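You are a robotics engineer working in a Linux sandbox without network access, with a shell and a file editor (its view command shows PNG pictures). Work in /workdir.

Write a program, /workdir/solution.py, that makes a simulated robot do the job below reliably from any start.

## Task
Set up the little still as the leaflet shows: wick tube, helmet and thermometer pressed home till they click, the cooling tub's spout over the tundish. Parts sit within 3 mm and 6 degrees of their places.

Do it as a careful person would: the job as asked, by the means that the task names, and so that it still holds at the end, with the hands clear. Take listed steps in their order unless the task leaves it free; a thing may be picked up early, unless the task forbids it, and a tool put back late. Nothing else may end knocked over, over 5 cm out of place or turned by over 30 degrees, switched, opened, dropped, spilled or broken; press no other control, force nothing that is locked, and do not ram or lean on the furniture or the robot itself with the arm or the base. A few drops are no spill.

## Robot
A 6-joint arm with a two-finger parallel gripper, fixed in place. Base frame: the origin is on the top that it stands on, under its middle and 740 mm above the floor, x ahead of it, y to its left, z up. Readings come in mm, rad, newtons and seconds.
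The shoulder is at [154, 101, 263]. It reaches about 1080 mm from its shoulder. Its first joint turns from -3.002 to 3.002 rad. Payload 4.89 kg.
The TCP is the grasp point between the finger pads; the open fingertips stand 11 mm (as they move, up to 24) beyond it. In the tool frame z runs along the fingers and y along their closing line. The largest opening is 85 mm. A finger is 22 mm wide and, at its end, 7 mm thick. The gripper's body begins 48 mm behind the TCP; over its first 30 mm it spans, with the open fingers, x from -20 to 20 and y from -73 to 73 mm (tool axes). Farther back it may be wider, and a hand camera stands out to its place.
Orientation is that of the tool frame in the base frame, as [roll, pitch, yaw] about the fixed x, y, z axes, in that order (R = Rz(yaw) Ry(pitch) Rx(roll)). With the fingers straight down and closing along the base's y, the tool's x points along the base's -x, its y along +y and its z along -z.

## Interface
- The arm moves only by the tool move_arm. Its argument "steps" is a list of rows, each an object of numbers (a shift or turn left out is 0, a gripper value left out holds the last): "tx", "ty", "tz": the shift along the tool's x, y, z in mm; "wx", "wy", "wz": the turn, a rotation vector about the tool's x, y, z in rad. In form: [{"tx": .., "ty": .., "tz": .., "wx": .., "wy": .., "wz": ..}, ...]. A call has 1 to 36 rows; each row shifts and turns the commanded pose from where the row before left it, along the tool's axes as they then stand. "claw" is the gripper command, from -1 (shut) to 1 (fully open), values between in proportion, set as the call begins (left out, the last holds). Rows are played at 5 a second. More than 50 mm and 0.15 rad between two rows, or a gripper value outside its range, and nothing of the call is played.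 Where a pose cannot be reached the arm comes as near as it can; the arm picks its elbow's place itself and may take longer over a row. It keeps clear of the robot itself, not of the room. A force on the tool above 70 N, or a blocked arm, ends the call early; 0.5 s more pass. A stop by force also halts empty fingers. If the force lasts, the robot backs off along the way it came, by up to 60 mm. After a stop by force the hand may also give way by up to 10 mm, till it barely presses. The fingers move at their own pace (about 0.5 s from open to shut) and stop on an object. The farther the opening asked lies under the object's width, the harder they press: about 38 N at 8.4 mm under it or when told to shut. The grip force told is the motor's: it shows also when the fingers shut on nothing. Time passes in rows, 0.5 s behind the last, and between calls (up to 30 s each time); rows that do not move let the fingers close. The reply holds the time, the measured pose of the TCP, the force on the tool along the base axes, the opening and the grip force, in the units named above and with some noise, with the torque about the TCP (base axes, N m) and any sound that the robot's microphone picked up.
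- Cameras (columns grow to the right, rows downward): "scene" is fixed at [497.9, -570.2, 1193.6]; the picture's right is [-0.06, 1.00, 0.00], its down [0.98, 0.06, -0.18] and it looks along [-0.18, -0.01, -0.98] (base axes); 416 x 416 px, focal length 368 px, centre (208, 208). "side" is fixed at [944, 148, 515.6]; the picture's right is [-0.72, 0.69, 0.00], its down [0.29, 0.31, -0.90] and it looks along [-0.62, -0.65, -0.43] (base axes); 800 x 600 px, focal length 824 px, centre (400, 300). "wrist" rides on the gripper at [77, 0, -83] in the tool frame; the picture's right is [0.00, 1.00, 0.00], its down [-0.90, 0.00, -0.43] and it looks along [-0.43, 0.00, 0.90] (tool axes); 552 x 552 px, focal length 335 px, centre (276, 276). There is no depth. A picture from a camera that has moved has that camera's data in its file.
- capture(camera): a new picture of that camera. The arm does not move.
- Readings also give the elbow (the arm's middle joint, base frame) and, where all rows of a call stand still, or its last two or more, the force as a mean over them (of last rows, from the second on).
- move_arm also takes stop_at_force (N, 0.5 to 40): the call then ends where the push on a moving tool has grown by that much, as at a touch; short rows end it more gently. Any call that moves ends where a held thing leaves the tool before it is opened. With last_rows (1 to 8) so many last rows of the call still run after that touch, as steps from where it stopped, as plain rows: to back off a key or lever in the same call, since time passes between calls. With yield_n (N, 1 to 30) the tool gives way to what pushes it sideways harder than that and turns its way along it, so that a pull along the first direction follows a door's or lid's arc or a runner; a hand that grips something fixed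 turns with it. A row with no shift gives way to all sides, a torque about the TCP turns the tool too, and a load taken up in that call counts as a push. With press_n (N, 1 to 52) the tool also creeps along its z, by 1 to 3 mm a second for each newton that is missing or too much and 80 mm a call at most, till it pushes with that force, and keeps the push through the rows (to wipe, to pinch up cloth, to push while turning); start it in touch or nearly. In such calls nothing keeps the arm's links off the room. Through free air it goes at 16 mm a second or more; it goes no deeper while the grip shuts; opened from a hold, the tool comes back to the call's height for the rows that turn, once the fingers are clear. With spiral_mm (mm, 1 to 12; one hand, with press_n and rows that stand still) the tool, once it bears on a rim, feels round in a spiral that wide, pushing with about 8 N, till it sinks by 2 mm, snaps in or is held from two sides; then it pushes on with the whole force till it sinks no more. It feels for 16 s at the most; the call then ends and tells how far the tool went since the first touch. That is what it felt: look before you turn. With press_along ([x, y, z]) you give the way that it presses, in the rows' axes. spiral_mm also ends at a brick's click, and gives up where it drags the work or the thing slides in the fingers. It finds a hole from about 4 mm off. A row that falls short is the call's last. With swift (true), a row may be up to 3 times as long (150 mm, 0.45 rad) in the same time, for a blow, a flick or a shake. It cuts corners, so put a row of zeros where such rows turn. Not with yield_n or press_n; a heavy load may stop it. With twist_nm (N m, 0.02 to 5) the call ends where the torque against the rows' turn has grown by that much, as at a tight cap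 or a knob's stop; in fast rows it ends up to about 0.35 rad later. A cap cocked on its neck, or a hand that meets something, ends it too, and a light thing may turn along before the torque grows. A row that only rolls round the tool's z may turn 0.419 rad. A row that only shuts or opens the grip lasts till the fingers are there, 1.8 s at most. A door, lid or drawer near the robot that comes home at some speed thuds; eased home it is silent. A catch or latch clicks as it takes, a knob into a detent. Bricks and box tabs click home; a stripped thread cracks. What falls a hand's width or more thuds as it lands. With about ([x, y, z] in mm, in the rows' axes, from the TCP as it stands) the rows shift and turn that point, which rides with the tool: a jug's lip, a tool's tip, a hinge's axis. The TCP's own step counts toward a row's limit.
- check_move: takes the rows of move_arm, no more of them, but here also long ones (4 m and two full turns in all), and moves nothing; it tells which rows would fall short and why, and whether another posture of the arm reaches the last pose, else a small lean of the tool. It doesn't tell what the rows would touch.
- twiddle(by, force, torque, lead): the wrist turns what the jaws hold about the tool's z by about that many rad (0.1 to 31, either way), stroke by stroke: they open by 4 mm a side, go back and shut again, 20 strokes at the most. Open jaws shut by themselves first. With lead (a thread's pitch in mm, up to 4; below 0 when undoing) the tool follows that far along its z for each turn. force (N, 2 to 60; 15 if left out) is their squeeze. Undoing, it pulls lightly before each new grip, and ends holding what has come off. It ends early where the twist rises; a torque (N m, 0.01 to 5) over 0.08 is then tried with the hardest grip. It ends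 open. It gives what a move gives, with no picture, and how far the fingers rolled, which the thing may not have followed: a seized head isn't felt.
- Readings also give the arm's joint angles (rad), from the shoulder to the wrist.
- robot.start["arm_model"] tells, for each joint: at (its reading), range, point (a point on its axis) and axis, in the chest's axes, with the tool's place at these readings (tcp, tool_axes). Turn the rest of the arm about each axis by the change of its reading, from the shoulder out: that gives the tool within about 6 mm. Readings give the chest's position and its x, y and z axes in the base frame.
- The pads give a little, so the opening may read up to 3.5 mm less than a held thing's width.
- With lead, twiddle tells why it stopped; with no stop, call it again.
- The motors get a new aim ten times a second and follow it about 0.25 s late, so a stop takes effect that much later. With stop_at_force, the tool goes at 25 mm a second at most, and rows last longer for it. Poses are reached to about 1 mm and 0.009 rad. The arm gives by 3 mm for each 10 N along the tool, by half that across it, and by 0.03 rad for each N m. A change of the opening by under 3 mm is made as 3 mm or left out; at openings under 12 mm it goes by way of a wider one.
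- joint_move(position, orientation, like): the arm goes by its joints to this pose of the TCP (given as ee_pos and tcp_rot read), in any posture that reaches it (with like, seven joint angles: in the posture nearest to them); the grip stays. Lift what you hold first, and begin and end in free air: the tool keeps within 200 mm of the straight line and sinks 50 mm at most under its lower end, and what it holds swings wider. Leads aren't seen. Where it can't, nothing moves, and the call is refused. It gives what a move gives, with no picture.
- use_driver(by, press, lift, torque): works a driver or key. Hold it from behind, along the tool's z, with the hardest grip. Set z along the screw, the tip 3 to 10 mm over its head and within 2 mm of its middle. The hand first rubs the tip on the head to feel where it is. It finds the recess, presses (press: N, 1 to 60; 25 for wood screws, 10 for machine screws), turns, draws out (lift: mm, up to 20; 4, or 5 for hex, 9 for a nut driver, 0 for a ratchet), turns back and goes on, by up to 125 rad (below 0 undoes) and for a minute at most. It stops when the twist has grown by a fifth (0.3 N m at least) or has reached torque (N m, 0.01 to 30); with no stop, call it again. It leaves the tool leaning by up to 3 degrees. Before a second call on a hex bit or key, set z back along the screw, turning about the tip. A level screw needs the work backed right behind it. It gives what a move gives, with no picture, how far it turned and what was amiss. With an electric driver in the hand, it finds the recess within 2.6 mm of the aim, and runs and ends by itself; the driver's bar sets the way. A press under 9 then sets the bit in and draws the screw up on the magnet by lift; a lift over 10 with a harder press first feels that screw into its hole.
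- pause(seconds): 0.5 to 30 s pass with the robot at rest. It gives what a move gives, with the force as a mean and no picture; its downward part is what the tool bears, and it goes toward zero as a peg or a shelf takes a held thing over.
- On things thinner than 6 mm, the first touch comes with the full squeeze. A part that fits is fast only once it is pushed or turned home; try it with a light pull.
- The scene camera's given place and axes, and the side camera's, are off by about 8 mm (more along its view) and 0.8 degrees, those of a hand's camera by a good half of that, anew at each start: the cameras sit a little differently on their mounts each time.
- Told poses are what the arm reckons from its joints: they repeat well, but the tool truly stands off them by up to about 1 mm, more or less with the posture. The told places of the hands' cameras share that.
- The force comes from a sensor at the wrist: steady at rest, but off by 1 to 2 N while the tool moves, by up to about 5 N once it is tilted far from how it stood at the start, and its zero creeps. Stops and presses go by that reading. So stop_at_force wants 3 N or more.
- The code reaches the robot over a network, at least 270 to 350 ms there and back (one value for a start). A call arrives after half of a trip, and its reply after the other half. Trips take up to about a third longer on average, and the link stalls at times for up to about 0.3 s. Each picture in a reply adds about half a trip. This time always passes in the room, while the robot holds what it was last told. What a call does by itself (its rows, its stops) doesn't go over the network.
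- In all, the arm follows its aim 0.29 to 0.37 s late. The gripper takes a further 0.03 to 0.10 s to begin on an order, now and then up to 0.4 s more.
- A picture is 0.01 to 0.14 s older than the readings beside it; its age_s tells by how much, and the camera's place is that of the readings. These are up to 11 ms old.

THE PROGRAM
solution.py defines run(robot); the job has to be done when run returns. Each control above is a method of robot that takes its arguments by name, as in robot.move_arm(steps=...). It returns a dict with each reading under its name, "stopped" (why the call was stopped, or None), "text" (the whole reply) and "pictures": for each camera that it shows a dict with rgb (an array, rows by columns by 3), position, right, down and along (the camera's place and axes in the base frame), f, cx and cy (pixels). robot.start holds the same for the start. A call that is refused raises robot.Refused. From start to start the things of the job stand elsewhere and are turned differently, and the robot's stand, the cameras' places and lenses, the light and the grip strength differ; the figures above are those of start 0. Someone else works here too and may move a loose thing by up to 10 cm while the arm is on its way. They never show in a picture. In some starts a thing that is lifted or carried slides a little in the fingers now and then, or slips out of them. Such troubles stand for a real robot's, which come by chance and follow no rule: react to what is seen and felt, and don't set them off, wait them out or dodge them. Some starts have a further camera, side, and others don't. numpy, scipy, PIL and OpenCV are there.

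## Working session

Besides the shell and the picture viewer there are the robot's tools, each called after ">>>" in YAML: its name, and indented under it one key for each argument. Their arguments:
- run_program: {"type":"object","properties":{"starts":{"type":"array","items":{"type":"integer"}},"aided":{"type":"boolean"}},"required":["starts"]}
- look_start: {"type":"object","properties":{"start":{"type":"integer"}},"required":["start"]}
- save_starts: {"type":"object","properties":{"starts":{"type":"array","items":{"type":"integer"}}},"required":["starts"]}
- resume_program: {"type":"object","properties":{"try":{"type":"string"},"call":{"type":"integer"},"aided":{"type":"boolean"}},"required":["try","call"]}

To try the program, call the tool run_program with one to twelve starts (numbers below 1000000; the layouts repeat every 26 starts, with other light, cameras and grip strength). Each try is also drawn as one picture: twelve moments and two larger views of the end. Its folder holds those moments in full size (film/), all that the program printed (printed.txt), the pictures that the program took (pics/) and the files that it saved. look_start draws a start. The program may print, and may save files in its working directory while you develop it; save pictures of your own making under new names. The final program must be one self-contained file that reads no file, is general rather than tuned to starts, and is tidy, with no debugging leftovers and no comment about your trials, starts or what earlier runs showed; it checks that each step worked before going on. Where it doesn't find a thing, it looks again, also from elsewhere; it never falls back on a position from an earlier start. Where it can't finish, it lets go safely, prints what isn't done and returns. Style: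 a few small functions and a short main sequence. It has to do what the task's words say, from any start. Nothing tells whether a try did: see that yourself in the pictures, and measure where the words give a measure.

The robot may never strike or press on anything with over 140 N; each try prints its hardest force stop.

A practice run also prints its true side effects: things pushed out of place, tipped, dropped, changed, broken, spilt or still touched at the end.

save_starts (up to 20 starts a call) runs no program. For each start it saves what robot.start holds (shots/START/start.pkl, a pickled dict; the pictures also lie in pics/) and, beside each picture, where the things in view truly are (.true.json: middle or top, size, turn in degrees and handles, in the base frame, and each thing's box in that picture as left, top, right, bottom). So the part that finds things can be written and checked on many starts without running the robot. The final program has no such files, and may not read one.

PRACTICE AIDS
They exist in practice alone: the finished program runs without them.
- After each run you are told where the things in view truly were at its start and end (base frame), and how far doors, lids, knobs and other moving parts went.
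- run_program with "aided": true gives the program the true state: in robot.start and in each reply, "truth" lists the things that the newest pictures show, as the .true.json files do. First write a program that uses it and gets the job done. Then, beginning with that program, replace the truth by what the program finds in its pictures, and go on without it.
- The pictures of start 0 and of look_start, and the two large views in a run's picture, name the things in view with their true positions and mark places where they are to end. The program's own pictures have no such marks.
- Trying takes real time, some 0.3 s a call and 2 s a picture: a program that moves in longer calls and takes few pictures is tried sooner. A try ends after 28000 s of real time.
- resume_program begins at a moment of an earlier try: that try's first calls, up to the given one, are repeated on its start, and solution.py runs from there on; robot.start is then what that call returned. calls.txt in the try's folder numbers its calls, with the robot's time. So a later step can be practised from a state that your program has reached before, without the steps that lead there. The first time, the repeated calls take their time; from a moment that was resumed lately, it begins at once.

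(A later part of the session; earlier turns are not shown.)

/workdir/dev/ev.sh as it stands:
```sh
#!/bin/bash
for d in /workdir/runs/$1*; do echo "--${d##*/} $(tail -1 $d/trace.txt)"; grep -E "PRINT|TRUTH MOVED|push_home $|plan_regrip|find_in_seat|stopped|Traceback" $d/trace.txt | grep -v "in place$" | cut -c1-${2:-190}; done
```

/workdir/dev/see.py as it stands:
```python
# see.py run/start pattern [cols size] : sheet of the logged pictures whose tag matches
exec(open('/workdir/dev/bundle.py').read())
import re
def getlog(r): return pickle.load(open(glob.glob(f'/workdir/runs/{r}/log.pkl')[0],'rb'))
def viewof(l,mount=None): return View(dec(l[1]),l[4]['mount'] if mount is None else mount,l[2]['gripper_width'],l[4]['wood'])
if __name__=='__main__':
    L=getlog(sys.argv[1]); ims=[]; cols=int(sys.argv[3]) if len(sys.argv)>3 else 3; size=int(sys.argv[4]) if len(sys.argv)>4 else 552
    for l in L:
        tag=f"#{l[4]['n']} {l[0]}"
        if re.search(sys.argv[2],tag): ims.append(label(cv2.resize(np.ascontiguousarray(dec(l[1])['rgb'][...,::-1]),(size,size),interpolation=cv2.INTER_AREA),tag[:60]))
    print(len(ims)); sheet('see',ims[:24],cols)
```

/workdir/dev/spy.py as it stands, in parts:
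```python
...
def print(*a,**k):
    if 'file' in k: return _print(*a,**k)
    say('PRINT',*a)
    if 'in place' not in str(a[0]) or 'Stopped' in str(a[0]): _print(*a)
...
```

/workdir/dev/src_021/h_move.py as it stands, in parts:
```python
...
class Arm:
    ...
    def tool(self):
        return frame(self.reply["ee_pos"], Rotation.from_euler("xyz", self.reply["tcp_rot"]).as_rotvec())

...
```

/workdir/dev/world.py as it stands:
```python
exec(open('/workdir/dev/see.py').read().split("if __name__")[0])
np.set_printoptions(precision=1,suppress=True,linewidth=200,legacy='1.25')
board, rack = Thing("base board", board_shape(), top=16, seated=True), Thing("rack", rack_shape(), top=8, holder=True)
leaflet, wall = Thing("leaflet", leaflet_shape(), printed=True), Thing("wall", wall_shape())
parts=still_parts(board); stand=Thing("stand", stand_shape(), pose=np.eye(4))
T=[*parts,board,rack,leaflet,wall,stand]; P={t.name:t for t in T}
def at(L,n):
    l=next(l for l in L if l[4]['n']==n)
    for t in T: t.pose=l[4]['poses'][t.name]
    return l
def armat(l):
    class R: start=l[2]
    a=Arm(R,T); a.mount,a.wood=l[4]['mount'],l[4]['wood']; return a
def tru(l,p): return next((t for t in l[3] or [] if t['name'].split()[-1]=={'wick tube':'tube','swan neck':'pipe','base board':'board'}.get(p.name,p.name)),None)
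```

>>> run_program:
  starts: [93,86,82,101,97,81,92,100,90]
  aided: true

```text
start 93: the program ran to its end; ended at 1076 s after 514 calls; force stops 0; side effects: none; picture: runs/022_start93/film.png
truly, at the start (base frame, mm): spirit burner middle [433.0, -821.0, 16.0], turned -150.0 degrees; iron trivet middle [181.0, -1010.0, 35.0], turned 119.0 degrees; copper boiler middle [243.0, -805.0, 36.0], turned 114.0 degrees; mash sieve middle [427.0, -537.0, 16.0], turned -48.0 degrees; sample flask middle [425.0, -618.0, 22.0], turned 38.0 degrees; enamel tundish middle [396.0, -147.0, 16.0], turned 70.0 degrees; cooling tub middle [404.0, -361.0, 34.0], turned -91.0 degrees; copper worm middle [313.0, -371.0, 42.0], turned 25.0 degrees; swan neck pipe middle [180.0, -251.0, 53.0], turned 90.0 degrees; brass wick tube middle [328.0, -179.0, 10.0], turned -94.0 degrees; copper helmet middle [313.0, -977.0, 35.0], turned -51.0 degrees; still thermometer middle [394.0, -221.0, 12.0], turned 159.0 degrees
truly, at the end (base frame, mm): spirit burner middle [241.0, -631.0, 32.0], turned -164.0 degrees; iron trivet middle [241.0, -630.0, 51.0], turned -30.0 degrees; copper boiler middle [241.0, -628.0, 116.0], turned 113.0 degrees; mash sieve middle [241.0, -628.0, 149.0], turned -62.0 degrees; sample flask middle [300.0, -471.0, 38.0], turned 22.0 degrees; enamel tundish middle [300.0, -471.0, 62.0], turned 55.0 degrees; cooling tub middle [257.0, -471.0, 126.0], turned 90.0 degrees; copper worm middle [242.0, -470.0, 138.0], turned 23.0 degrees; swan neck pipe middle [242.0, -549.0, 206.0], turned 89.0 degrees; brass wick tube middle [241.0, -631.0, 52.0], turned -122.0 degrees; copper helmet middle [241.0, -628.0, 177.0], turned -68.0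 degrees; still thermometer middle [241.0, -628.0, 252.0], turned 128.0 degrees

start 86: the program ran to its end; ended at 1785 s after 728 calls; force stops 0; side effects: none; picture: runs/022_start86/film.png
truly, at the start (base frame, mm): spirit burner middle [186.0, -636.0, 16.0], turned -70.0 degrees; iron trivet middle [240.0, -846.0, 35.0], turned -59.0 degrees; copper boiler middle [283.0, -696.0, 36.0], turned 93.0 degrees; mash sieve middle [447.0, -438.0, 16.0], turned -158.0 degrees; sample flask middle [377.0, -204.0, 22.0], turned -124.0 degrees; enamel tundish middle [224.0, -306.0, 10.0], turned -178.0 degrees; cooling tub middle [478.0, -282.0, 34.0], turned -21.0 degrees; copper worm middle [257.0, -191.0, 28.0], turned -80.0 degrees; swan neck pipe middle [229.0, -151.0, 53.0], turned 90.0 degrees; brass wick tube middle [505.0, -46.0, 10.0], turned -85.0 degrees; copper helmet middle [455.0, -622.0, 35.0], turned 178.0 degrees; still thermometer middle [215.0, -437.0, 9.0], turned -137.0 degrees; leaflet middle [14.0, -709.0, 133.0], turned 99.0 degrees
truly, at the end (base frame, mm): spirit burner middle [289.0, -529.0, 32.0], turned -40.0 degrees; iron trivet middle [290.0, -530.0, 51.0], turned -150.0 degrees; copper boiler middle [290.0, -529.0, 116.0], turned 92.0 degrees; mash sieve middle [290.0, -529.0, 149.0], turned -175.0 degrees; sample flask middle [349.0, -371.0, 38.0], turned -93.0 degrees; enamel tundish middle [349.0, -371.0, 62.0], turned -105.0 degrees; cooling tub middle [307.0, -370.0, 126.0], turned 91.0 degrees; copper worm middle [291.0, -370.0, 138.0], turned -131.0 degrees; swan neck pipe middle [291.0, -450.0, 206.0], turned 90.0 degrees; brass wick tube middle [289.0, -529.0, 52.0], turned 63.0 degrees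; copper helmet middle [290.0, -529.0, 177.0], turned 169.0 degrees; still thermometer middle [290.0, -530.0, 252.0], turned -141.0 degrees
wick tube: something has been moved
wick tube: the jaws did not take it
tundish: it does not sit right

start 82: the program ran to its end; ended at 1392 s after 615 calls; force stops 0; side effects: none; picture: runs/022_start82/film.png
truly, at the start (base frame, mm): spirit burner middle [487.0, -757.0, 16.0], turned 10.0 degrees; iron trivet middle [375.0, -822.0, 35.0], turned -11.0 degrees; copper boiler middle [234.0, -859.0, 36.0], turned -73.0 degrees; mash sieve middle [407.0, -480.0, 16.0], turned 111.0 degrees; sample flask middle [456.0, -267.0, 22.0], turned -1.0 degrees; enamel tundish middle [433.0, -368.0, 16.0], turned -139.0 degrees; cooling tub middle [407.0, -39.0, 34.0], turned 154.0 degrees; copper worm middle [360.0, -303.0, 20.0], turned -171.0 degrees; swan neck pipe middle [229.0, -201.0, 53.0], turned 90.0 degrees; brass wick tube middle [480.0, -537.0, 10.0], turned 96.0 degrees; copper helmet middle [469.0, -609.0, 35.0], turned -14.0 degrees; still thermometer middle [382.0, -277.0, 9.0], turned -163.0 degrees
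truly, at the end (base frame, mm): spirit burner middle [290.0, -580.0, 32.0], turned -34.0 degrees; iron trivet middle [290.0, -579.0, 51.0], turned -150.0 degrees; copper boiler middle [289.0, -579.0, 116.0], turned -59.0 degrees; mash sieve middle [289.0, -578.0, 149.0], turned 114.0 degrees; sample flask middle [350.0, -420.0, 38.0], turned -30.0 degrees; enamel tundish middle [350.0, -420.0, 62.0], turned -131.0 degrees; cooling tub middle [306.0, -420.0, 126.0], turned 90.0 degrees; copper worm middle [289.0, -419.0, 138.0], turned -29.0 degrees; swan neck pipe middle [289.0, -499.0, 206.0], turned 90.0 degrees; brass wick tube middle [290.0, -580.0, 52.0], turned -102.0 degrees; copper helmet middle [289.0, -579.0, 177.0], turned -29.0 degrees; still thermometer middle [289.0, -579.0, 252.0], turned 163.0 degrees
burner: it slipped out of the fingers
burner: it slipped out of the fingers
worm: it slipped out of the fingers

start 101: the program ran to its end; ended at 1129 s after 545 calls; force stops 0; side effects: none; picture: runs/022_start101/film.png
truly, at the start (base frame, mm): spirit burner middle [441.0, -755.0, 16.0], turned 95.0 degrees; iron trivet middle [274.0, -919.0, 35.0], turned 42.0 degrees; copper boiler middle [229.0, -692.0, 36.0], turned 46.0 degrees; mash sieve middle [496.0, -451.0, 16.0], turned 126.0 degrees; sample flask middle [499.0, -351.0, 22.0], turned 63.0 degrees; enamel tundish middle [285.0, -96.0, 24.0], turned -123.0 degrees; cooling tub middle [430.0, -211.0, 34.0], turned -53.0 degrees; copper worm middle [137.0, -344.0, 42.0], turned 8.0 degrees; swan neck pipe middle [230.0, -151.0, 53.0], turned 90.0 degrees; brass wick tube middle [194.0, -317.0, 10.0], turned -110.0 degrees; copper helmet middle [515.0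, -556.0, 35.0], turned -154.0 degrees; still thermometer middle [182.0, -397.0, 12.0], turned -98.0 degrees
truly, at the end (base frame, mm): spirit burner middle [290.0, -530.0, 32.0], turned 81.0 degrees; iron trivet middle [290.0, -530.0, 51.0], turned -30.0 degrees; copper boiler middle [290.0, -529.0, 116.0], turned 61.0 degrees; mash sieve middle [289.0, -529.0, 149.0], turned 95.0 degrees; sample flask middle [350.0, -370.0, 38.0], turned 108.0 degrees; enamel tundish middle [350.0, -370.0, 62.0], turned -107.0 degrees; cooling tub middle [307.0, -369.0, 126.0], turned 90.0 degrees; copper worm middle [287.0, -369.0, 138.0], turned 42.0 degrees; swan neck pipe middle [284.0, -450.0, 206.0], turned 93.0 degrees; brass wick tube middle [290.0, -530.0, 52.0], turned -95.0 degrees; copper helmet middle [290.0, -529.0, 177.0], turned -170.0 degrees; still thermometer middle [284.0, -529.0, 252.0], turned -2.0 degrees

start 97: the program ran to its end; ended at 1062 s after 503 calls; force stops 0; side effects: none; picture: runs/022_start97/film.png
truly, at the start (base frame, mm): spirit burner middle [12.0, 561.0, 16.0], turned 148.0 degrees; iron trivet middle [147.0, 940.0, 35.0], turned 174.0 degrees; copper boiler middle [196.0, 797.0, 36.0], turned 61.0 degrees; mash sieve middle [-6.0, 671.0, 16.0], turned 84.0 degrees; sample flask middle [69.0, 293.0, 22.0], turned 120.0 degrees; enamel tundish middle [259.0, 576.0, 16.0], turned 172.0 degrees; cooling tub middle [4.0, 394.0, 34.0], turned -142.0 degrees; copper worm middle [-34.0, 290.0, 42.0], turned -28.0 degrees; swan neck pipe middle [220.0, 251.0, 53.0], turned -90.0 degrees; brass wick tube middle [268.0, 473.0, 10.0], turned -170.0 degrees; copper helmet middle [70.0, 816.0, 35.0], turned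 57.0 degrees; still thermometer middle [176.0, 231.0, 20.0], turned -76.0 degrees; leaflet middle [405.0, 761.0, 133.0], turned -91.0 degrees
truly, at the end (base frame, mm): spirit burner middle [161.0, 630.0, 32.0], turned 131.0 degrees; iron trivet middle [160.0, 630.0, 51.0], turned 149.0 degrees; copper boiler middle [160.0, 629.0, 116.0], turned 59.0 degrees; mash sieve middle [159.0, 628.0, 149.0], turned 50.0 degrees; sample flask middle [100.0, 471.0, 38.0], turned -179.0 degrees; enamel tundish middle [100.0, 471.0, 62.0], turned 35.0 degrees; cooling tub middle [143.0, 470.0, 126.0], turned -90.0 degrees; copper worm middle [160.0, 469.0, 138.0], turned 33.0 degrees; swan neck pipe middle [160.0, 550.0, 206.0], turned -90.0 degrees; brass wick tube middle [161.0, 630.0, 52.0], turned -155.0 degrees; copper helmet middle [160.0, 629.0, 177.0], turned 55.0 degrees; still thermometer middle [160.0, 629.0, 252.0], turned -151.0 degrees

start 81: the program ran to its end; ended at 1287 s after 589 calls; force stops 0; side effects: none; picture: runs/022_start81/film.png
truly, at the start (base frame, mm): spirit burner middle [497.0, -784.0, 16.0], turned -130.0 degrees; iron trivet middle [270.0, -975.0, 35.0], turned -58.0 degrees; copper boiler middle [304.0, -807.0, 36.0], turned -85.0 degrees; mash sieve middle [402.0, -661.0, 16.0], turned 1.0 degrees; sample flask middle [397.0, -90.0, 22.0], turned -21.0 degrees; enamel tundish middle [391.0, -373.0, 16.0], turned 35.0 degrees; cooling tub middle [478.0, -533.0, 34.0], turned 122.0 degrees; copper worm middle [227.0, -383.0, 37.0], turned -139.0 degrees; swan neck pipe middle [229.0, -251.0, 53.0], turned 90.0 degrees; brass wick tube middle [411.0, -153.0, 10.0], turned -14.0 degrees; copper helmet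 middle [457.0, -913.0, 35.0], turned 93.0 degrees; still thermometer middle [472.0, -342.0, 12.0], turned 17.0 degrees; leaflet middle [2.0, -801.0, 133.0], turned 85.0 degrees
truly, at the end (base frame, mm): spirit burner middle [291.0, -630.0, 32.0], turned -144.0 degrees; iron trivet middle [290.0, -631.0, 51.0], turned -30.0 degrees; copper boiler middle [290.0, -631.0, 116.0], turned -90.0 degrees; mash sieve middle [290.0, -631.0, 149.0], turned 77.0 degrees; sample flask middle [350.0, -471.0, 38.0], turned -20.0 degrees; enamel tundish middle [350.0, -471.0, 62.0], turned 34.0 degrees; cooling tub middle [307.0, -470.0, 126.0], turned 90.0 degrees; copper worm middle [290.0, -470.0, 138.0], turned -99.0 degrees; swan neck pipe middle [290.0, -552.0, 206.0], turned 90.0 degrees; brass wick tube middle [291.0, -630.0, 52.0], turned -89.0 degrees; copper helmet middle [290.0, -631.0, 177.0], turned 171.0 degrees; still thermometer middle [290.0, -631.0, 252.0], turned 4.0 degrees
worm: it does not sit right

start 92: the program ran to its end; ended at 1391 s after 606 calls; force stops 0; side effects: none; picture: runs/022_start92/film.png
truly, at the start (base frame, mm): spirit burner middle [387.0, -760.0, 16.0], turned 61.0 degrees; iron trivet middle [383.0, -885.0, 35.0], turned 31.0 degrees; copper boiler middle [393.0, -609.0, 36.0], turned -100.0 degrees; mash sieve middle [515.0, -753.0, 16.0], turned -175.0 degrees; sample flask middle [431.0, -280.0, 22.0], turned 83.0 degrees; enamel tundish middle [279.0, -245.0, 16.0], turned 118.0 degrees; cooling tub middle [404.0, -176.0, 34.0], turned -165.0 degrees; copper worm middle [383.0, 22.0, 20.0], turned -97.0 degrees; swan neck pipe middle [229.0, -101.0, 53.0], turned 90.0 degrees; brass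 wick tube middle [201.0, -371.0, 10.0], turned 0.0 degrees; copper helmet middle [261.0, -650.0, 35.0], turned -72.0 degrees; still thermometer middle [308.0, -68.0, 20.0], turned 64.0 degrees
truly, at the end (base frame, mm): spirit burner middle [290.0, -479.0, 32.0], turned 75.0 degrees; iron trivet middle [289.0, -479.0, 51.0], turned 90.0 degrees; copper boiler middle [288.0, -478.0, 116.0], turned -100.0 degrees; mash sieve middle [288.0, -478.0, 149.0], turned -176.0 degrees; sample flask middle [349.0, -319.0, 38.0], turned 22.0 degrees; enamel tundish middle [349.0, -319.0, 62.0], turned 42.0 degrees; cooling tub middle [306.0, -319.0, 126.0], turned 90.0 degrees; copper worm middle [289.0, -319.0, 138.0], turned 143.0 degrees; swan neck pipe middle [288.0, -399.0, 207.0], turned 90.0 degrees; brass wick tube middle [290.0, -479.0, 52.0], turned -60.0 degrees; copper helmet middle [288.0, -478.0, 177.0], turned -69.0 degrees; still thermometer middle [288.0, -478.0, 252.0], turned -25.0 degrees
trivet: it slipped out of the fingers
trivet: it slipped out of the fingers

start 100: the program ran to its end; ended at 1173 s after 541 calls; force stops 0; side effects: none; picture: runs/022_start100/film.png
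truly, at the start (base frame, mm): spirit burner middle [442.0, -588.0, 16.0], turned -71.0 degrees; iron trivet middle [255.0, -909.0, 35.0], turned -1.0 degrees; copper boiler middle [240.0, -738.0, 36.0], turned 66.0 degrees; mash sieve middle [440.0, -421.0, 16.0], turned -23.0 degrees; sample flask middle [280.0, -3.0, 22.0], turned 62.0 degrees; enamel tundish middle [394.0, -290.0, 16.0], turned -178.0 degrees; cooling tub middle [460.0, -200.0, 34.0], turned 27.0 degrees; copper worm middle [175.0, -415.0, 20.0], turned -93.0 degrees; swan neck pipe middle [230.0, -201.0, 53.0], turned 90.0 degrees; copper helmet middle [372.0, -826.0, 35.0], turned -140.0 degrees; still thermometer middle [525.0, -514.0, 12.0], turned -157.0 degrees; leaflet middle [-6.0, -794.0, 133.0], turned 86.0 degrees
truly, at the end (base frame, mm): spirit burner middle [290.0, -579.0, 32.0], turned -85.0 degrees; iron trivet middle [290.0, -581.0, 51.0], turned -30.0 degrees; copper boiler middle [290.0, -580.0, 116.0], turned 80.0 degrees; mash sieve middle [289.0, -580.0, 149.0], turned -37.0 degrees; sample flask middle [351.0, -420.0, 38.0], turned 62.0 degrees; enamel tundish middle [351.0, -420.0, 62.0], turned 168.0 degrees; cooling tub middle [307.0, -419.0, 126.0], turned 90.0 degrees; copper worm middle [290.0, -418.0, 138.0], turned -136.0 degrees; swan neck pipe middle [290.0, -500.0, 206.0], turned 90.0 degrees; copper helmet middle [290.0, -580.0, 177.0], turned -140.0 degrees; still thermometer middle [290.0, -579.0, 252.0], turned -173.0 degrees
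sieve: something has been moved

start 90: the program ran to its end; ended at 1026 s after 498 calls; force stops 0; side effects: none; picture: runs/022_start90/film.png
truly, at the start (base frame, mm): spirit burner middle [338.0, -748.0, 16.0], turned -43.0 degrees; iron trivet middle [252.0, -856.0, 35.0], turned -80.0 degrees; copper boiler middle [461.0, -668.0, 36.0], turned -118.0 degrees; mash sieve middle [157.0, -445.0, 16.0], turned -18.0 degrees; sample flask middle [479.0, -409.0, 22.0], turned -160.0 degrees; enamel tundish middle [170.0, -325.0, 16.0], turned 64.0 degrees; cooling tub middle [424.0, -166.0, 34.0], turned -55.0 degrees; copper worm middle [390.0, -322.0, 42.0], turned -75.0 degrees; swan neck pipe middle [229.0, -201.0, 53.0], turned 90.0 degrees; brass wick tube middle [144.0, -385.0, 10.0], turned -8.0 degrees; copper helmet middle [399.0, -837.0, 35.0], turned -84.0 degrees; still thermometer middle [478.0, -272.0, 12.0], turned 162.0 degrees
truly, at the end (base frame, mm): spirit burner middle [289.0, -579.0, 32.0], turned -43.0 degrees; iron trivet middle [290.0, -580.0, 51.0], turned -150.0 degrees; copper boiler middle [291.0, -579.0, 116.0], turned -133.0 degrees; mash sieve middle [290.0, -580.0, 149.0], turned 42.0 degrees; sample flask middle [350.0, -420.0, 38.0], turned -175.0 degrees; enamel tundish middle [350.0, -420.0, 62.0], turned 139.0 degrees; cooling tub middle [307.0, -421.0, 126.0], turned 90.0 degrees; copper worm middle [290.0, -420.0, 138.0], turned -90.0 degrees; swan neck pipe middle [291.0, -499.0, 207.0], turned 90.0 degrees; brass wick tube middle [289.0, -579.0, 52.0], turned 6.0 degrees; copper helmet middle [291.0, -579.0, 177.0], turned -80.0 degrees; still thermometer middle [291.0, -579.0,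 252.0], turned 134.0 degrees
```

```bash
cd /workdir; dev/ev.sh 022; python dev/table.py '022*'; sed -n '/== swan/,$p' runs/022_start101/trace.txt | cut -c1-200
```

```text
--022_start100 #541 END 1173.3 191.403631953
#197    TRUTH MOVED sieve [440.0, -421.0, 16.0] [453.0, -484.0, 16.0] 0
#197 PRINT sieve: something has been moved
--022_start101 #545 END 1129.2 222.822944956
#463   plan_regrip cost 20.3 lean 30/60 to [ 507.4 -468.9   22.8] tilt 90 44s
#538    TRUTH MOVED pipe [290.0, -450.0, 206.0] [284.0, -450.0, 206.0] 7
--022_start81 #589 END 1286.7 175.808723208
#439 PRINT worm: it does not sit right
--022_start82 #615 END 1391.9 267.824005993
#53    MOVE burner:follow<travel<put [] wrist_force: [0.1, 0.2, 0.0] | gripper_width: 0.0 | stopped in row 12: the held thing left the tool
#53 PRINT burner: it slipped out of the fingers
#57    TRUTH MOVED burner [486.0, -757.0, 16.0] [390.0, -702.0, 16.0] 0
#85    MOVE burner:follow<travel<put [] wrist_force: [0.6, 0.1, -0.2] | gripper_width: 0.0 | stopped in row 5: the held thing left the tool
#85 PRINT burner: it slipped out of the fingers
#89    TRUTH MOVED burner [391.0, -702.0, 16.0] [380.0, -692.0, 16.0] 0
#453    MOVE worm:follow<shift<take [] wrist_force: [-0.6, -0.2, -0.5] | gripper_width: 0.0 | stopped in row 4: the held thing left the tool
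#453 PRINT worm: it slipped out of the fingers
#457    TRUTH MOVED worm [360.0, -303.0, 20.0] [369.0, -303.0, 20.0] 90
--022_start86 #728 END 1785.3 520.108479161
#101    TRUTH MOVED tube [505.0, -46.0, 10.0] [424.0, -25.0, 9.0] 141
#101 PRINT wick tube: something has been moved
#121   plan_regrip cost 19.7 lean 66/26 to [ 485.5 -105.4   28.4] tilt 49 64s
#137    MOVE wick tube:jaws<grip<take ['claw'] wrist_force: [2.2, 0.6, 0.1] | gripper_width: 0.0 | stopped in row 3: the held thing left the tool
#137 PRINT wick tube: the jaws did not take it
#143    TRUTH MOVED tube [424.0, -25.0, 9.0] [333.0, -178.0, 8.0] 90
#179   plan_regrip cost 21.5 lean 21/26 to [ 491.8 -116.4   28.4] tilt 49 125s
#489 PRINT tundish: it does not sit right
--022_start90 #498 END 1025.6 142.677289712
--022_start92 #606 END 1391.2 355.118808267
#134    MOVE trivet:follow<shift<take [] wrist_force: [-0.2, 0.1, 0.1] | gripper_width: 0.0 | stopped in row 2: the held thing left the tool
#134 PRINT trivet: it slipped out of the fingers
#166    MOVE trivet:follow<travel<put [] wrist_force: [0.6, 0.1, 0.1] | gripper_width: 0.0 | stopped in row 18: the held thing left the tool
#166 PRINT trivet: it slipped out of the fingers
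#170    TRUTH MOVED trivet [384.0, -883.0, 35.0] [428.0, -785.0, 35.0] 180
#180   plan_regrip cost 21.3 lean 45/53 to [ 320.5 -818.9   81. ] tilt 89 97s
--022_start93 #514 END 1075.3 166.294101452
#137    TRUTH MOVED trivet [181.0, -1010.0, 35.0] [182.0, -1013.0, 35.0] 0
#150    MOVE trivet:lower<seat<put ['press_n', 'spiral_mm'] wrist_force: [-0.9, 0.0, -1.1] | gripper_width: 13.7 | the tool went since the first touch: [-0.3, 1.3, -6.8] | stopped in row 8: 
--022_start97 #503 END 1062.3 156.529623307
#441    MOVE swan neck:lower<seat<put ['press_n', 'spiral_mm'] wrist_force: [-0.6, -0.8, 3.0] | gripper_width: 8.9 | the tool went since the first touch: [0.7, -1.0, -7.8] | stopped in row 8
#449    TRUTH MOVED worm [162.0, 472.0, 138.0] [160.0, 469.0, 138.0] 0
              burner        tube      trivet      boiler       sieve      helmet     thermom        pipe        worm         tub       flask     tundish
022_100   1.4  0.0    1.4  0.0   -0.6  0.0    0.4  0.0    0.4  1.0    0.4  0.0    1.4  0.0    1.1  0.0    2.4  0.0    1.4 -0.2    0.4 -1.0    0.4 -1.0  
022_101   0.4 -0.0    0.4 -0.0    0.4 -0.0    1.4 -0.0    1.4  1.0    1.4 -0.0    1.4  6.0t6  1.1  6.0t7  1.4  3.0t4  1.4 -0.2    0.4 -0.0    0.4 -0.0t1
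022_81    0.4 -2.0    0.4 -2.0   -0.6 -1.0   -0.6 -1.0   -0.6 -1.0   -0.6 -1.0   -0.6 -1.0t1 -0.9 -1.0    0.4 -1.0t1  0.4 -1.2   -0.6 -1.0   -0.6 -1.0  
022_82    0.4 -1.0    0.4 -1.0    1.4 -1.0    1.4 -0.0    2.4 -0.0    1.4 -0.0    1.4 -0.0    2.1 -0.0    1.4  0.0    0.4 -0.2    0.4 -1.0    0.4 -1.0  
022_86    1.4  0.0    1.4  0.0    0.4 -1.0    1.4 -1.0    1.4 -1.0    1.4 -1.0    0.4 -1.0t1  1.1 -2.0    0.4 -2.0    0.4 -1.2   -0.6  0.0   -0.6  0.0t1
022_90    1.4 -0.0    1.4 -0.0    0.4 -1.0    1.4 -2.0    0.4 -1.0    1.4 -2.0    1.4 -2.0t1  2.1 -2.0    0.4 -1.0t1 -0.6 -1.2    0.4 -1.0    0.4 -1.0  
022_92    1.4 -1.0    1.4 -1.0    1.4 -0.0    2.4  1.0    2.4  1.0    2.4  1.0    2.4  1.0t1  2.1  1.0    1.4 -0.0t1  1.4 -0.2    1.4 -0.0    1.4 -0.0t1
022_93   -0.6 -1.0   -0.6 -1.0    0.4 -1.0    2.4 -1.0    2.4 -1.0    2.4 -1.0    2.4 -1.0    2.1 -2.0    0.4 -2.0t3 -0.6 -0.2   -0.6 -0.0   -0.6 -0.0  
022_97    0.4  1.0    0.4  1.0    0.4  0.0    1.4  0.0    2.4 -1.0    1.4  0.0    1.4  0.0t7  1.1  0.0    1.4  0.0    0.4 -0.2   -0.6  0.0   -0.6  0.0  
median    0.4 -0.0    0.4 -0.0    0.4 -1.0    1.4 -0.0    1.4 -1.0    1.4 -0.0    1.4 -0.0    1.1 -0.0    1.4 -0.0    0.4 -0.2    0.4 -0.0    0.4 -0.0  
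#419 == swan neck 829.3 try 0 err [-0.4 -0.2 -0.7] tilt 0.0/0 yaw 0.0
#419   plan_move cost 4.0 w 8.8 lift 35 lean 15/15 at [ 229.6 -171.2   95. ]
#422   locate 0.84 moved [-0.   0.1  0. ] err [-0.5 -0.1 -0.7] tilt 0.0/0 yaw 0.0
#428   locate 0.89 moved [-0.  0.  0.] err [-0.4 -0.1 -0.7] tilt 0.0/0 yaw -0.0
#434   locate 0.75 moved [-0.8  0.7  0. ] err [-1.1  0.6 -0.7] tilt 0.0/1 yaw -0.1
#435   take width 9.0 F [-0.5 -0.1 -0.6]
#439   check_hold 0.64 d [-0.2  0.  -0.3] [ 0.  -0.3 -0. ] err [-0.4  0.7 -1. ] tilt 0.7/0 yaw -0.5
#439   sighted helmet [0.3 0. ] + [0. 0.]
#439   sighted worm [0.3 0. ] + [-0.  -0.1]
#444   lower True [-0.4 -0.1 -0.7] F [-0.1 -0.4  1.4]
#446   press clicked False sank [0.2 0.1 0. ] calls 2 F [-0.6  2.3 11.9]
#450   seat True [-0.2  0.5 -0.8] F [-0.7  1.6  5. ]
#455   misfit swan neck 0.27 score 0.59 d [ 0.4  0.  -0. ] err [-0.  -0.2  0.6] tilt 1.1/0 yaw 0.1
#455   sighted swan neck [0. 0.] + [0. 0.]
#455 PRINT swan neck: in place
#463   jogged 0.74 -> 0.74 tilt 180 -> 180 at [ 181.3 -395.9   12.2]
#463   study thermometer err [-0.7  1.1  0.2] tilt 179.9/180
#463 == thermometer 913.5 try 0 err [-0.7  1.1  0.2] tilt 179.9/180
#463   plan_move None
#463   plan_regrip cost 20.3 lean 30/60 to [ 507.4 -468.9   22.8] tilt 90 44s
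#467   locate 0.57 moved [ 0.3 -0.1  0. ] err [-0.4  1.   0.2] tilt 179.9/180
#473   locate 0.56 moved [ 0.1  0.2 -0.3] err [-0.2  1.3 -0.1] tilt 179.7/180
#479   locate 0.53 moved [-0.5  0.2  0. ] err [ 0.2  0.5 -0.1] tilt 179.7/180
#480   take width 28.1 F [ 0.   0.  -0.3]
#487   set_down 
#493   jogged 0.44 -> 0.51 tilt 90 -> 90 at [ 493.1 -465.1   13.7]
#493   study thermometer err [ 0.1  0.9 -0.3] tilt 90.2/90
#493 == thermometer 1016.2 try 1 err [ 0.1  0.9 -0.3] tilt 90.2/90
#493   plan_move cost 18.9 w 28 lift 17 lean 16/105 at [ 491.4 -467.5   33.7] 13s
#496   locate 0.51 moved [-0.2 -0.1  0. ] err [-0.2  0.7 -0.3] tilt 90.2/90
#502   locate 0.57 moved [ 0.1 -0.  -0.1] err [-0.1  0.7 -0.4] tilt 90.3/90
#508   locate 0.51 moved [0.7 0.  0. ] err [-0.3 -0.4 -0.4] tilt 90.3/90
#509   take width 28.1 F [-0.7 -0.2  0.6]
#515   check_hold -0.01 d [0. 0. 0.] [0. 0. 0.] err [ 0.5 -0.5 -0.1] tilt 0.1/0
#515   sighted swan neck [-0.  0.] + [-0.  0.]
#520   lower True [-0.5 -0.5  7.8] F [ 0.1 -1.3  3.5]
#526    MOVE thermometer:follow<shift<press<seat<put [] wrist_force: [-3.1, -0.4, 15.7] | gripper_width: 27.7 | heard: snap
#526   press clicked True sank [ 0.1 -0.2 -8.4] calls 6 F [-0.8  0.3 17.5]
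#530   seat True [-0.3 -0.8 -0.4] F [-0.2 -0.4  5. ]
#538    TRUTH MOVED pipe [290.0, -450.0, 206.0] [284.0, -450.0, 206.0] 7
#538   misfit thermometer inf score 0.03 d [-0.6  0.2 -0.8] err [ 4.7  0.5 -0.8] tilt 2.4/6
#538   sighted thermometer [0. 0.] + [-0.   0.2]
#538 PRINT thermometer: in place
#544   misfit tundish 0.39 score 0.72 d [0.  0.2 0.3] err [-0.3  0.9 -0.2] tilt 1.6/1
#544   recheck 
#545 END 1129.2 222.822944956
```

```bash
cd /workdir && sed -n '/== swan/,$p' runs/022_start97/trace.txt | cut -c1-250; python dev/see.py 022_start101 '#(515|53[0-9]|54[0-9]) ' 3 420
```

```text
#413 == swan neck 890.3 try 0 err [-0.2  1.3 -0.7] tilt 0.0/0 yaw 0.1
#413   plan_move cost 2.3 w 8.8 lift 35 lean 0/0 at [219.8 268.7  95.4]
#417   locate 0.89 moved [-0.3  0.9  0. ] err [-0.5  2.2 -0.7] tilt 0.0/0 yaw 0.1
#423   locate 0.87 moved [-0.  -0.1  0. ] err [-0.6  2.1 -0.7] tilt 0.0/0 yaw 0.1
#429   locate 0.82 moved [-0.8 -0.2  0. ] err [-1.1  1.9 -0.7] tilt 0.0/0 yaw 0.2
#430   take width 8.9 F [0.  0.2 0.4]
#434   check_hold 0.55 d [ 0.2 -0.   0.3] [0.  0.3 0. ] err [-1.   1.8 -0.6] tilt 0.5/0 yaw 0.7
#434   sighted helmet [-0.2  0.2] + [-0.  0.]
#434   sighted worm [-0.2  0.2] + [-0. -0.]
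#440    MOVE swan neck:lower<seat<put ['press_n'] wrist_force: [0.0, 2.8, 12.1] | gripper_width: 8.9
#441    MOVE swan neck:lower<seat<put ['press_n', 'spiral_mm'] wrist_force: [-0.6, -0.8, 3.0] | gripper_width: 8.9 | the tool went since the first touch: [0.7, -1.0, -7.8] | stopped in row 8: it sank and bears again, or is held from two sides
#441   lower True [ 1.4 -0.3 -1.2] F [-0.5 -1.2  1.7]
#443   press clicked False sank [0.1 0.4 0. ] calls 2 F [-0.6 -2.3  9.3]
#446   seat True [-0.3 -0.4 -1.3] F [ 1.2 -1.6  5. ]
#449    TRUTH MOVED worm [162.0, 472.0, 138.0] [160.0, 469.0, 138.0] 0
#451   misfit swan neck 0.40 score 0.66 d [ 1.  -0.3 -0.1] err [0.  2.  0.6] tilt 1.6/0 yaw -0.6
#451   sighted swan neck [0. 0.] + [0.3 0. ]
#451 PRINT swan neck: in place
#451 == thermometer 964.9 try 0 err [0.3 1.1 0. ] tilt 0.0/0
#451   plan_move cost 5.3 w 28 lift 23 lean 30/30 at [182.9 234.   39. ]
#456   locate 0.88 moved [-0.7 -0.1  0. ] err [-0.5  1.   0. ] tilt 0.0/0
#462   locate 0.87 moved [-0.2  0.   0. ] err [-0.7  1.   0. ] tilt 0.0/0
#468   locate 0.77 moved [-0.7  1.1  0. ] err [-1.4  1.2  0. ] tilt 0.0/0
#469   take width 28.1 F [-0.8 -0.3  0.2]
#473   check_hold 0.70 d [-1.6 -0.1 -0.3] [-0.  -5.5 -0. ] err [-0.6  1.1 -0.3] tilt 5.3/0
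#473   sighted swan neck [-0.   0.4] + [-0. -0.]
#478   lower True [ 0.8 -0.8  6.1] F [ 0.4 -0.9 -1. ]
#486    MOVE thermometer:follow<shift<press<seat<put [] wrist_force: [-0.8, -4.0, 19.8] | gripper_width: 27.6 | heard: snap
#486   press clicked True sank [ 1.6 -0.5 -7.3] calls 8 F [-0.2 -3.5 19.7]
#491   seat True [ 2.  -1.7 -1.1] F [ 1.1 -1.6  4.8]
#496   misfit thermometer 3.09 score 0.67 d [ 1.4 -1.9 -1.4] err [-0.  -0.6 -1.4] tilt 12.4/7
#496   sighted thermometer [0. 0.] + [ 0.8 -1.5]
#496 PRINT thermometer: in place
#502   misfit tundish 0.20 score 0.73 d [-0.3  0.5  0.5] err [-1.   0.9  0. ] tilt 0.6/0
#502   recheck 
#503 END 1062.3 156.529623307
5
```

View /workdir/view/see.png

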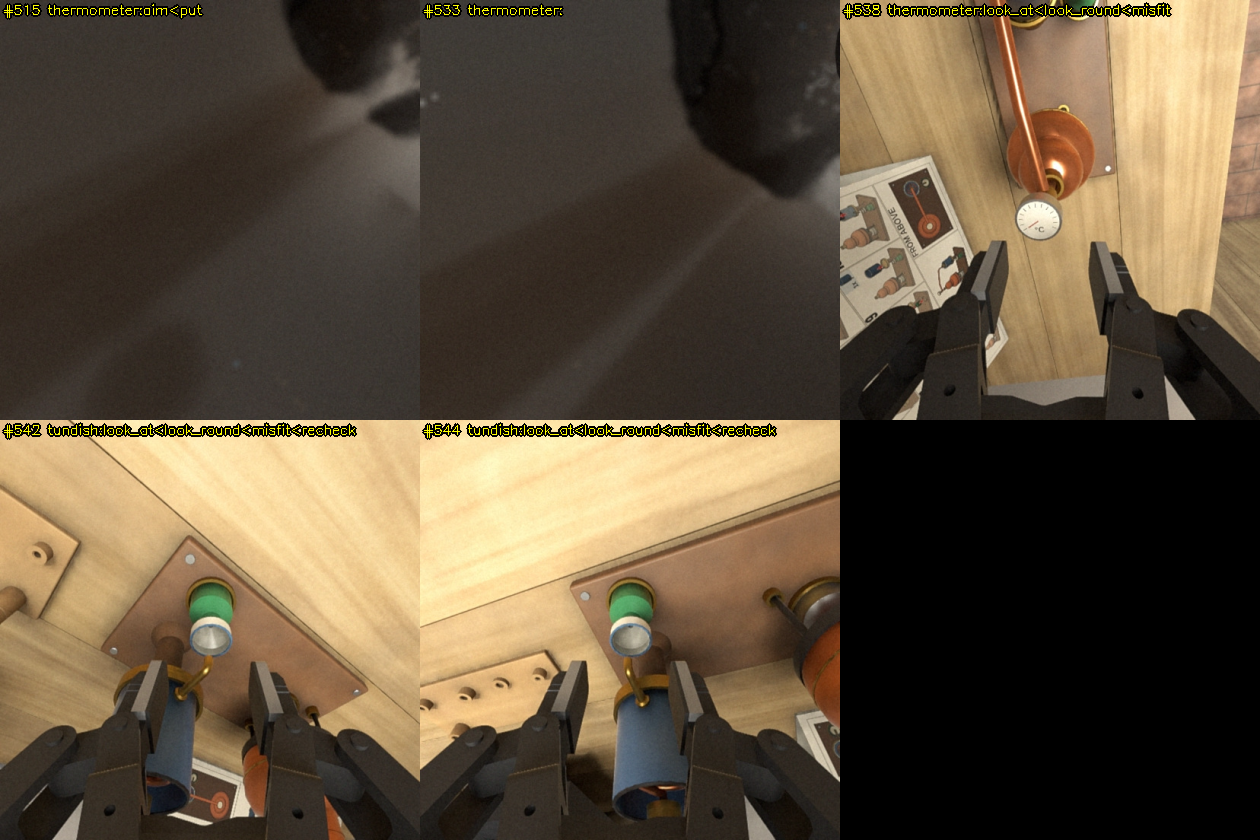

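```bash
cd /workdir && ls runs/022_start101 runs/022_start101/film; python - <<'E'
exec(open('/workdir/dev/world.py').read())
L=getlog('022_start101')
for n in (508,515,533,538):
    l=at(L,n); a=armat(l); print(n,l[2]['time'],a.tool[:3,3],'z',a.tool[:3,2].round(2),'x',a.tool[:3,0].round(2),'cam',np.array(l[1]['position']),np.round(l[1]['along'],2), l[2]['joint angles'], [ (t['name'],t['centre'],t['tilt']) for t in l[3] or []][:20])
E
sed -n '508,540p' runs/022_start101/calls.txt | cut -c1-220
```

```text
runs/022_start101:
calls.txt
film
film.png
log.pkl
pics
poses.pkl
printed.txt
solution.py
trace.txt

runs/022_start101/film:
00_0s.png
01_34s.png
02_93s.png
03_148s.png
04_222s.png
05_280s.png
06_390s.png
07_486s.png
08_667s.png
09_821s.png
10_1072s.png
11_1129s.png
508 1057.4 [ 492.1 -468.    34. ] z [-0.2  0.1 -1. ] x [-1.  -0.   0.2] cam [ 438.3 -480.4  133.5] [ 0.2  0.1 -1. ] [-0.981, 0.798, 0.0, 1.532, 2.093, 1.716, -0.993] [('spirit burner', [290.0, -530.0, 32.0], 0), ('iron trivet', [290.0, -530.0, 51.0], 0), ('copper boiler', [290.0, -529.0, 116.0], 0), ('mash sieve', [290.0, -529.0, 149.0], 0), ('sample flask', [350.0, -370.0, 38.0], 0), ('enamel tundish', [350.0, -370.0, 62.0], 1), ('cooling tub', [307.0, -369.0, 126.0], 0), ('copper worm', [290.0, -369.0, 138.0], 0), ('swan neck pipe', [290.0, -450.0, 206.0], 0), ('brass wick tube', [290.0, -530.0, 52.0], 0), ('copper helmet', [290.0, -529.0, 177.0], 0), ('still thermometer', [494.0, -465.0, 14.0], 90)]
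515 1074.7 [ 309.1 -528.7  282.3] z [-1.  -0.   0.3] x [ 0.3 -0.   1. ] cam [ 409.1 -528.2  336.1] [-1.   0.  -0.2] [-1.018, 1.117, 0.0, 0.817, -0.105, 2.538, 0.391] [('spirit burner', [290.0, -530.0, 32.0], 0), ('iron trivet', [290.0, -530.0, 51.0], 0), ('copper boiler', [290.0, -529.0, 116.0], 0), ('mash sieve', [290.0, -529.0, 149.0], 0), ('sample flask', [350.0, -370.0, 38.0], 0), ('enamel tundish', [350.0, -370.0, 62.0], 1), ('cooling tub', [307.0, -369.0, 126.0], 0), ('copper worm', [290.0, -369.0, 138.0], 0), ('swan neck pipe', [290.0, -450.0, 206.0], 0), ('brass wick tube', [290.0, -530.0, 52.0], 0), ('copper helmet', [290.0, -529.0, 177.0], 0), ('still thermometer', [288.0, -528.0, 281.0], 0), ('leaflet', [17.0, -735.0, 133.0], 0)]
533 1100.3 [ 373.4 -528.6  235.7] z [-1.  -0.   0.2] x [ 0.2 -0.   1. ] cam [ 472.5 -528.4  290. ] [-1.  -0.  -0.2] [-0.944, 1.316, 0.0, 0.52, -0.147, 2.473, 0.328] [('spirit burner', [290.0, -530.0, 32.0], 0), ('iron trivet', [290.0, -530.0, 51.0], 0), ('copper boiler', [290.0, -529.0, 116.0], 0), ('mash sieve', [290.0, -529.0, 149.0], 0), ('sample flask', [350.0, -370.0, 38.0], 0), ('enamel tundish', [350.0, -370.0, 62.0], 1), ('cooling tub', [307.0, -369.0, 126.0], 0), ('copper worm', [290.0, -369.0, 138.0], 0), ('swan neck pipe', [290.0, -450.0, 206.0], 0), ('brass wick tube', [290.0, -530.0, 52.0], 0), ('copper helmet', [290.0, -529.0, 177.0], 0), ('still thermometer', [290.0, -529.0, 252.0], 1), ('leaflet', [17.0, -735.0, 133.0], 0)]
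538 1112.1 [ 287.5 -537.3  311.2] z [ 0.  0. -1.] x [0.2 1.  0. ] cam [ 300.3 -461.6  395.4] [-0.1 -0.4 -0.9] [-1.405, 0.229, 0.0, 1.662, 1.885, 1.566, 0.342] [('spirit burner', [290.0, -530.0, 32.0], 0), ('iron trivet', [290.0, -530.0, 51.0], 0), ('copper boiler', [290.0, -529.0, 116.0], 0), ('mash sieve', [289.0, -529.0, 149.0], 0), ('sample flask', [350.0, -370.0, 38.0], 0), ('enamel tundish', [350.0, -370.0, 62.0], 1), ('cooling tub', [307.0, -369.0, 126.0], 0), ('copper worm', [287.0, -369.0, 138.0], 4), ('swan neck pipe', [284.0, -450.0, 206.0], 7), ('brass wick tube', [290.0, -530.0, 52.0], 0), ('copper helmet', [290.0, -529.0, 177.0], 0), ('still thermometer', [284.0, -529.0, 252.0], 6), ('leaflet', [17.0, -735.0, 133.0], 0)]
508 1057.7 s capture
509 1059.4 s move_arm
510 1067.5 s move_arm
511 1068.7 s move_arm
512 1071.7 s move_arm
513 1073.4 s move_arm
514 1074.7 s move_arm
515 1075.0 s capture
516 1077.1 s move_arm
517 1078.4 s move_arm
518 1079.7 s move_arm
519 1081.0 s move_arm
520 1083.1 s move_arm
521 1084.4 s move_arm
522 1085.8 s move_arm
523 1087.2 s move_arm
524 1088.5 s move_arm
525 1089.8 s move_arm
526 1091.1 s move_arm
527 1092.4 s move_arm
528 1093.8 s move_arm
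529 1095.1 s move_arm
530 1096.4 s move_arm
531 1098.5 s move_arm
532 1100.3 s move_arm
533 1100.5 s capture
534 1102.3 s move_arm
535 1109.0 s move_arm
536 1110.8 s move_arm
537 1112.1 s move_arm
538 1112.4 s capture
539 1115.1 s move_arm
540 1118.4 s move_arm
```

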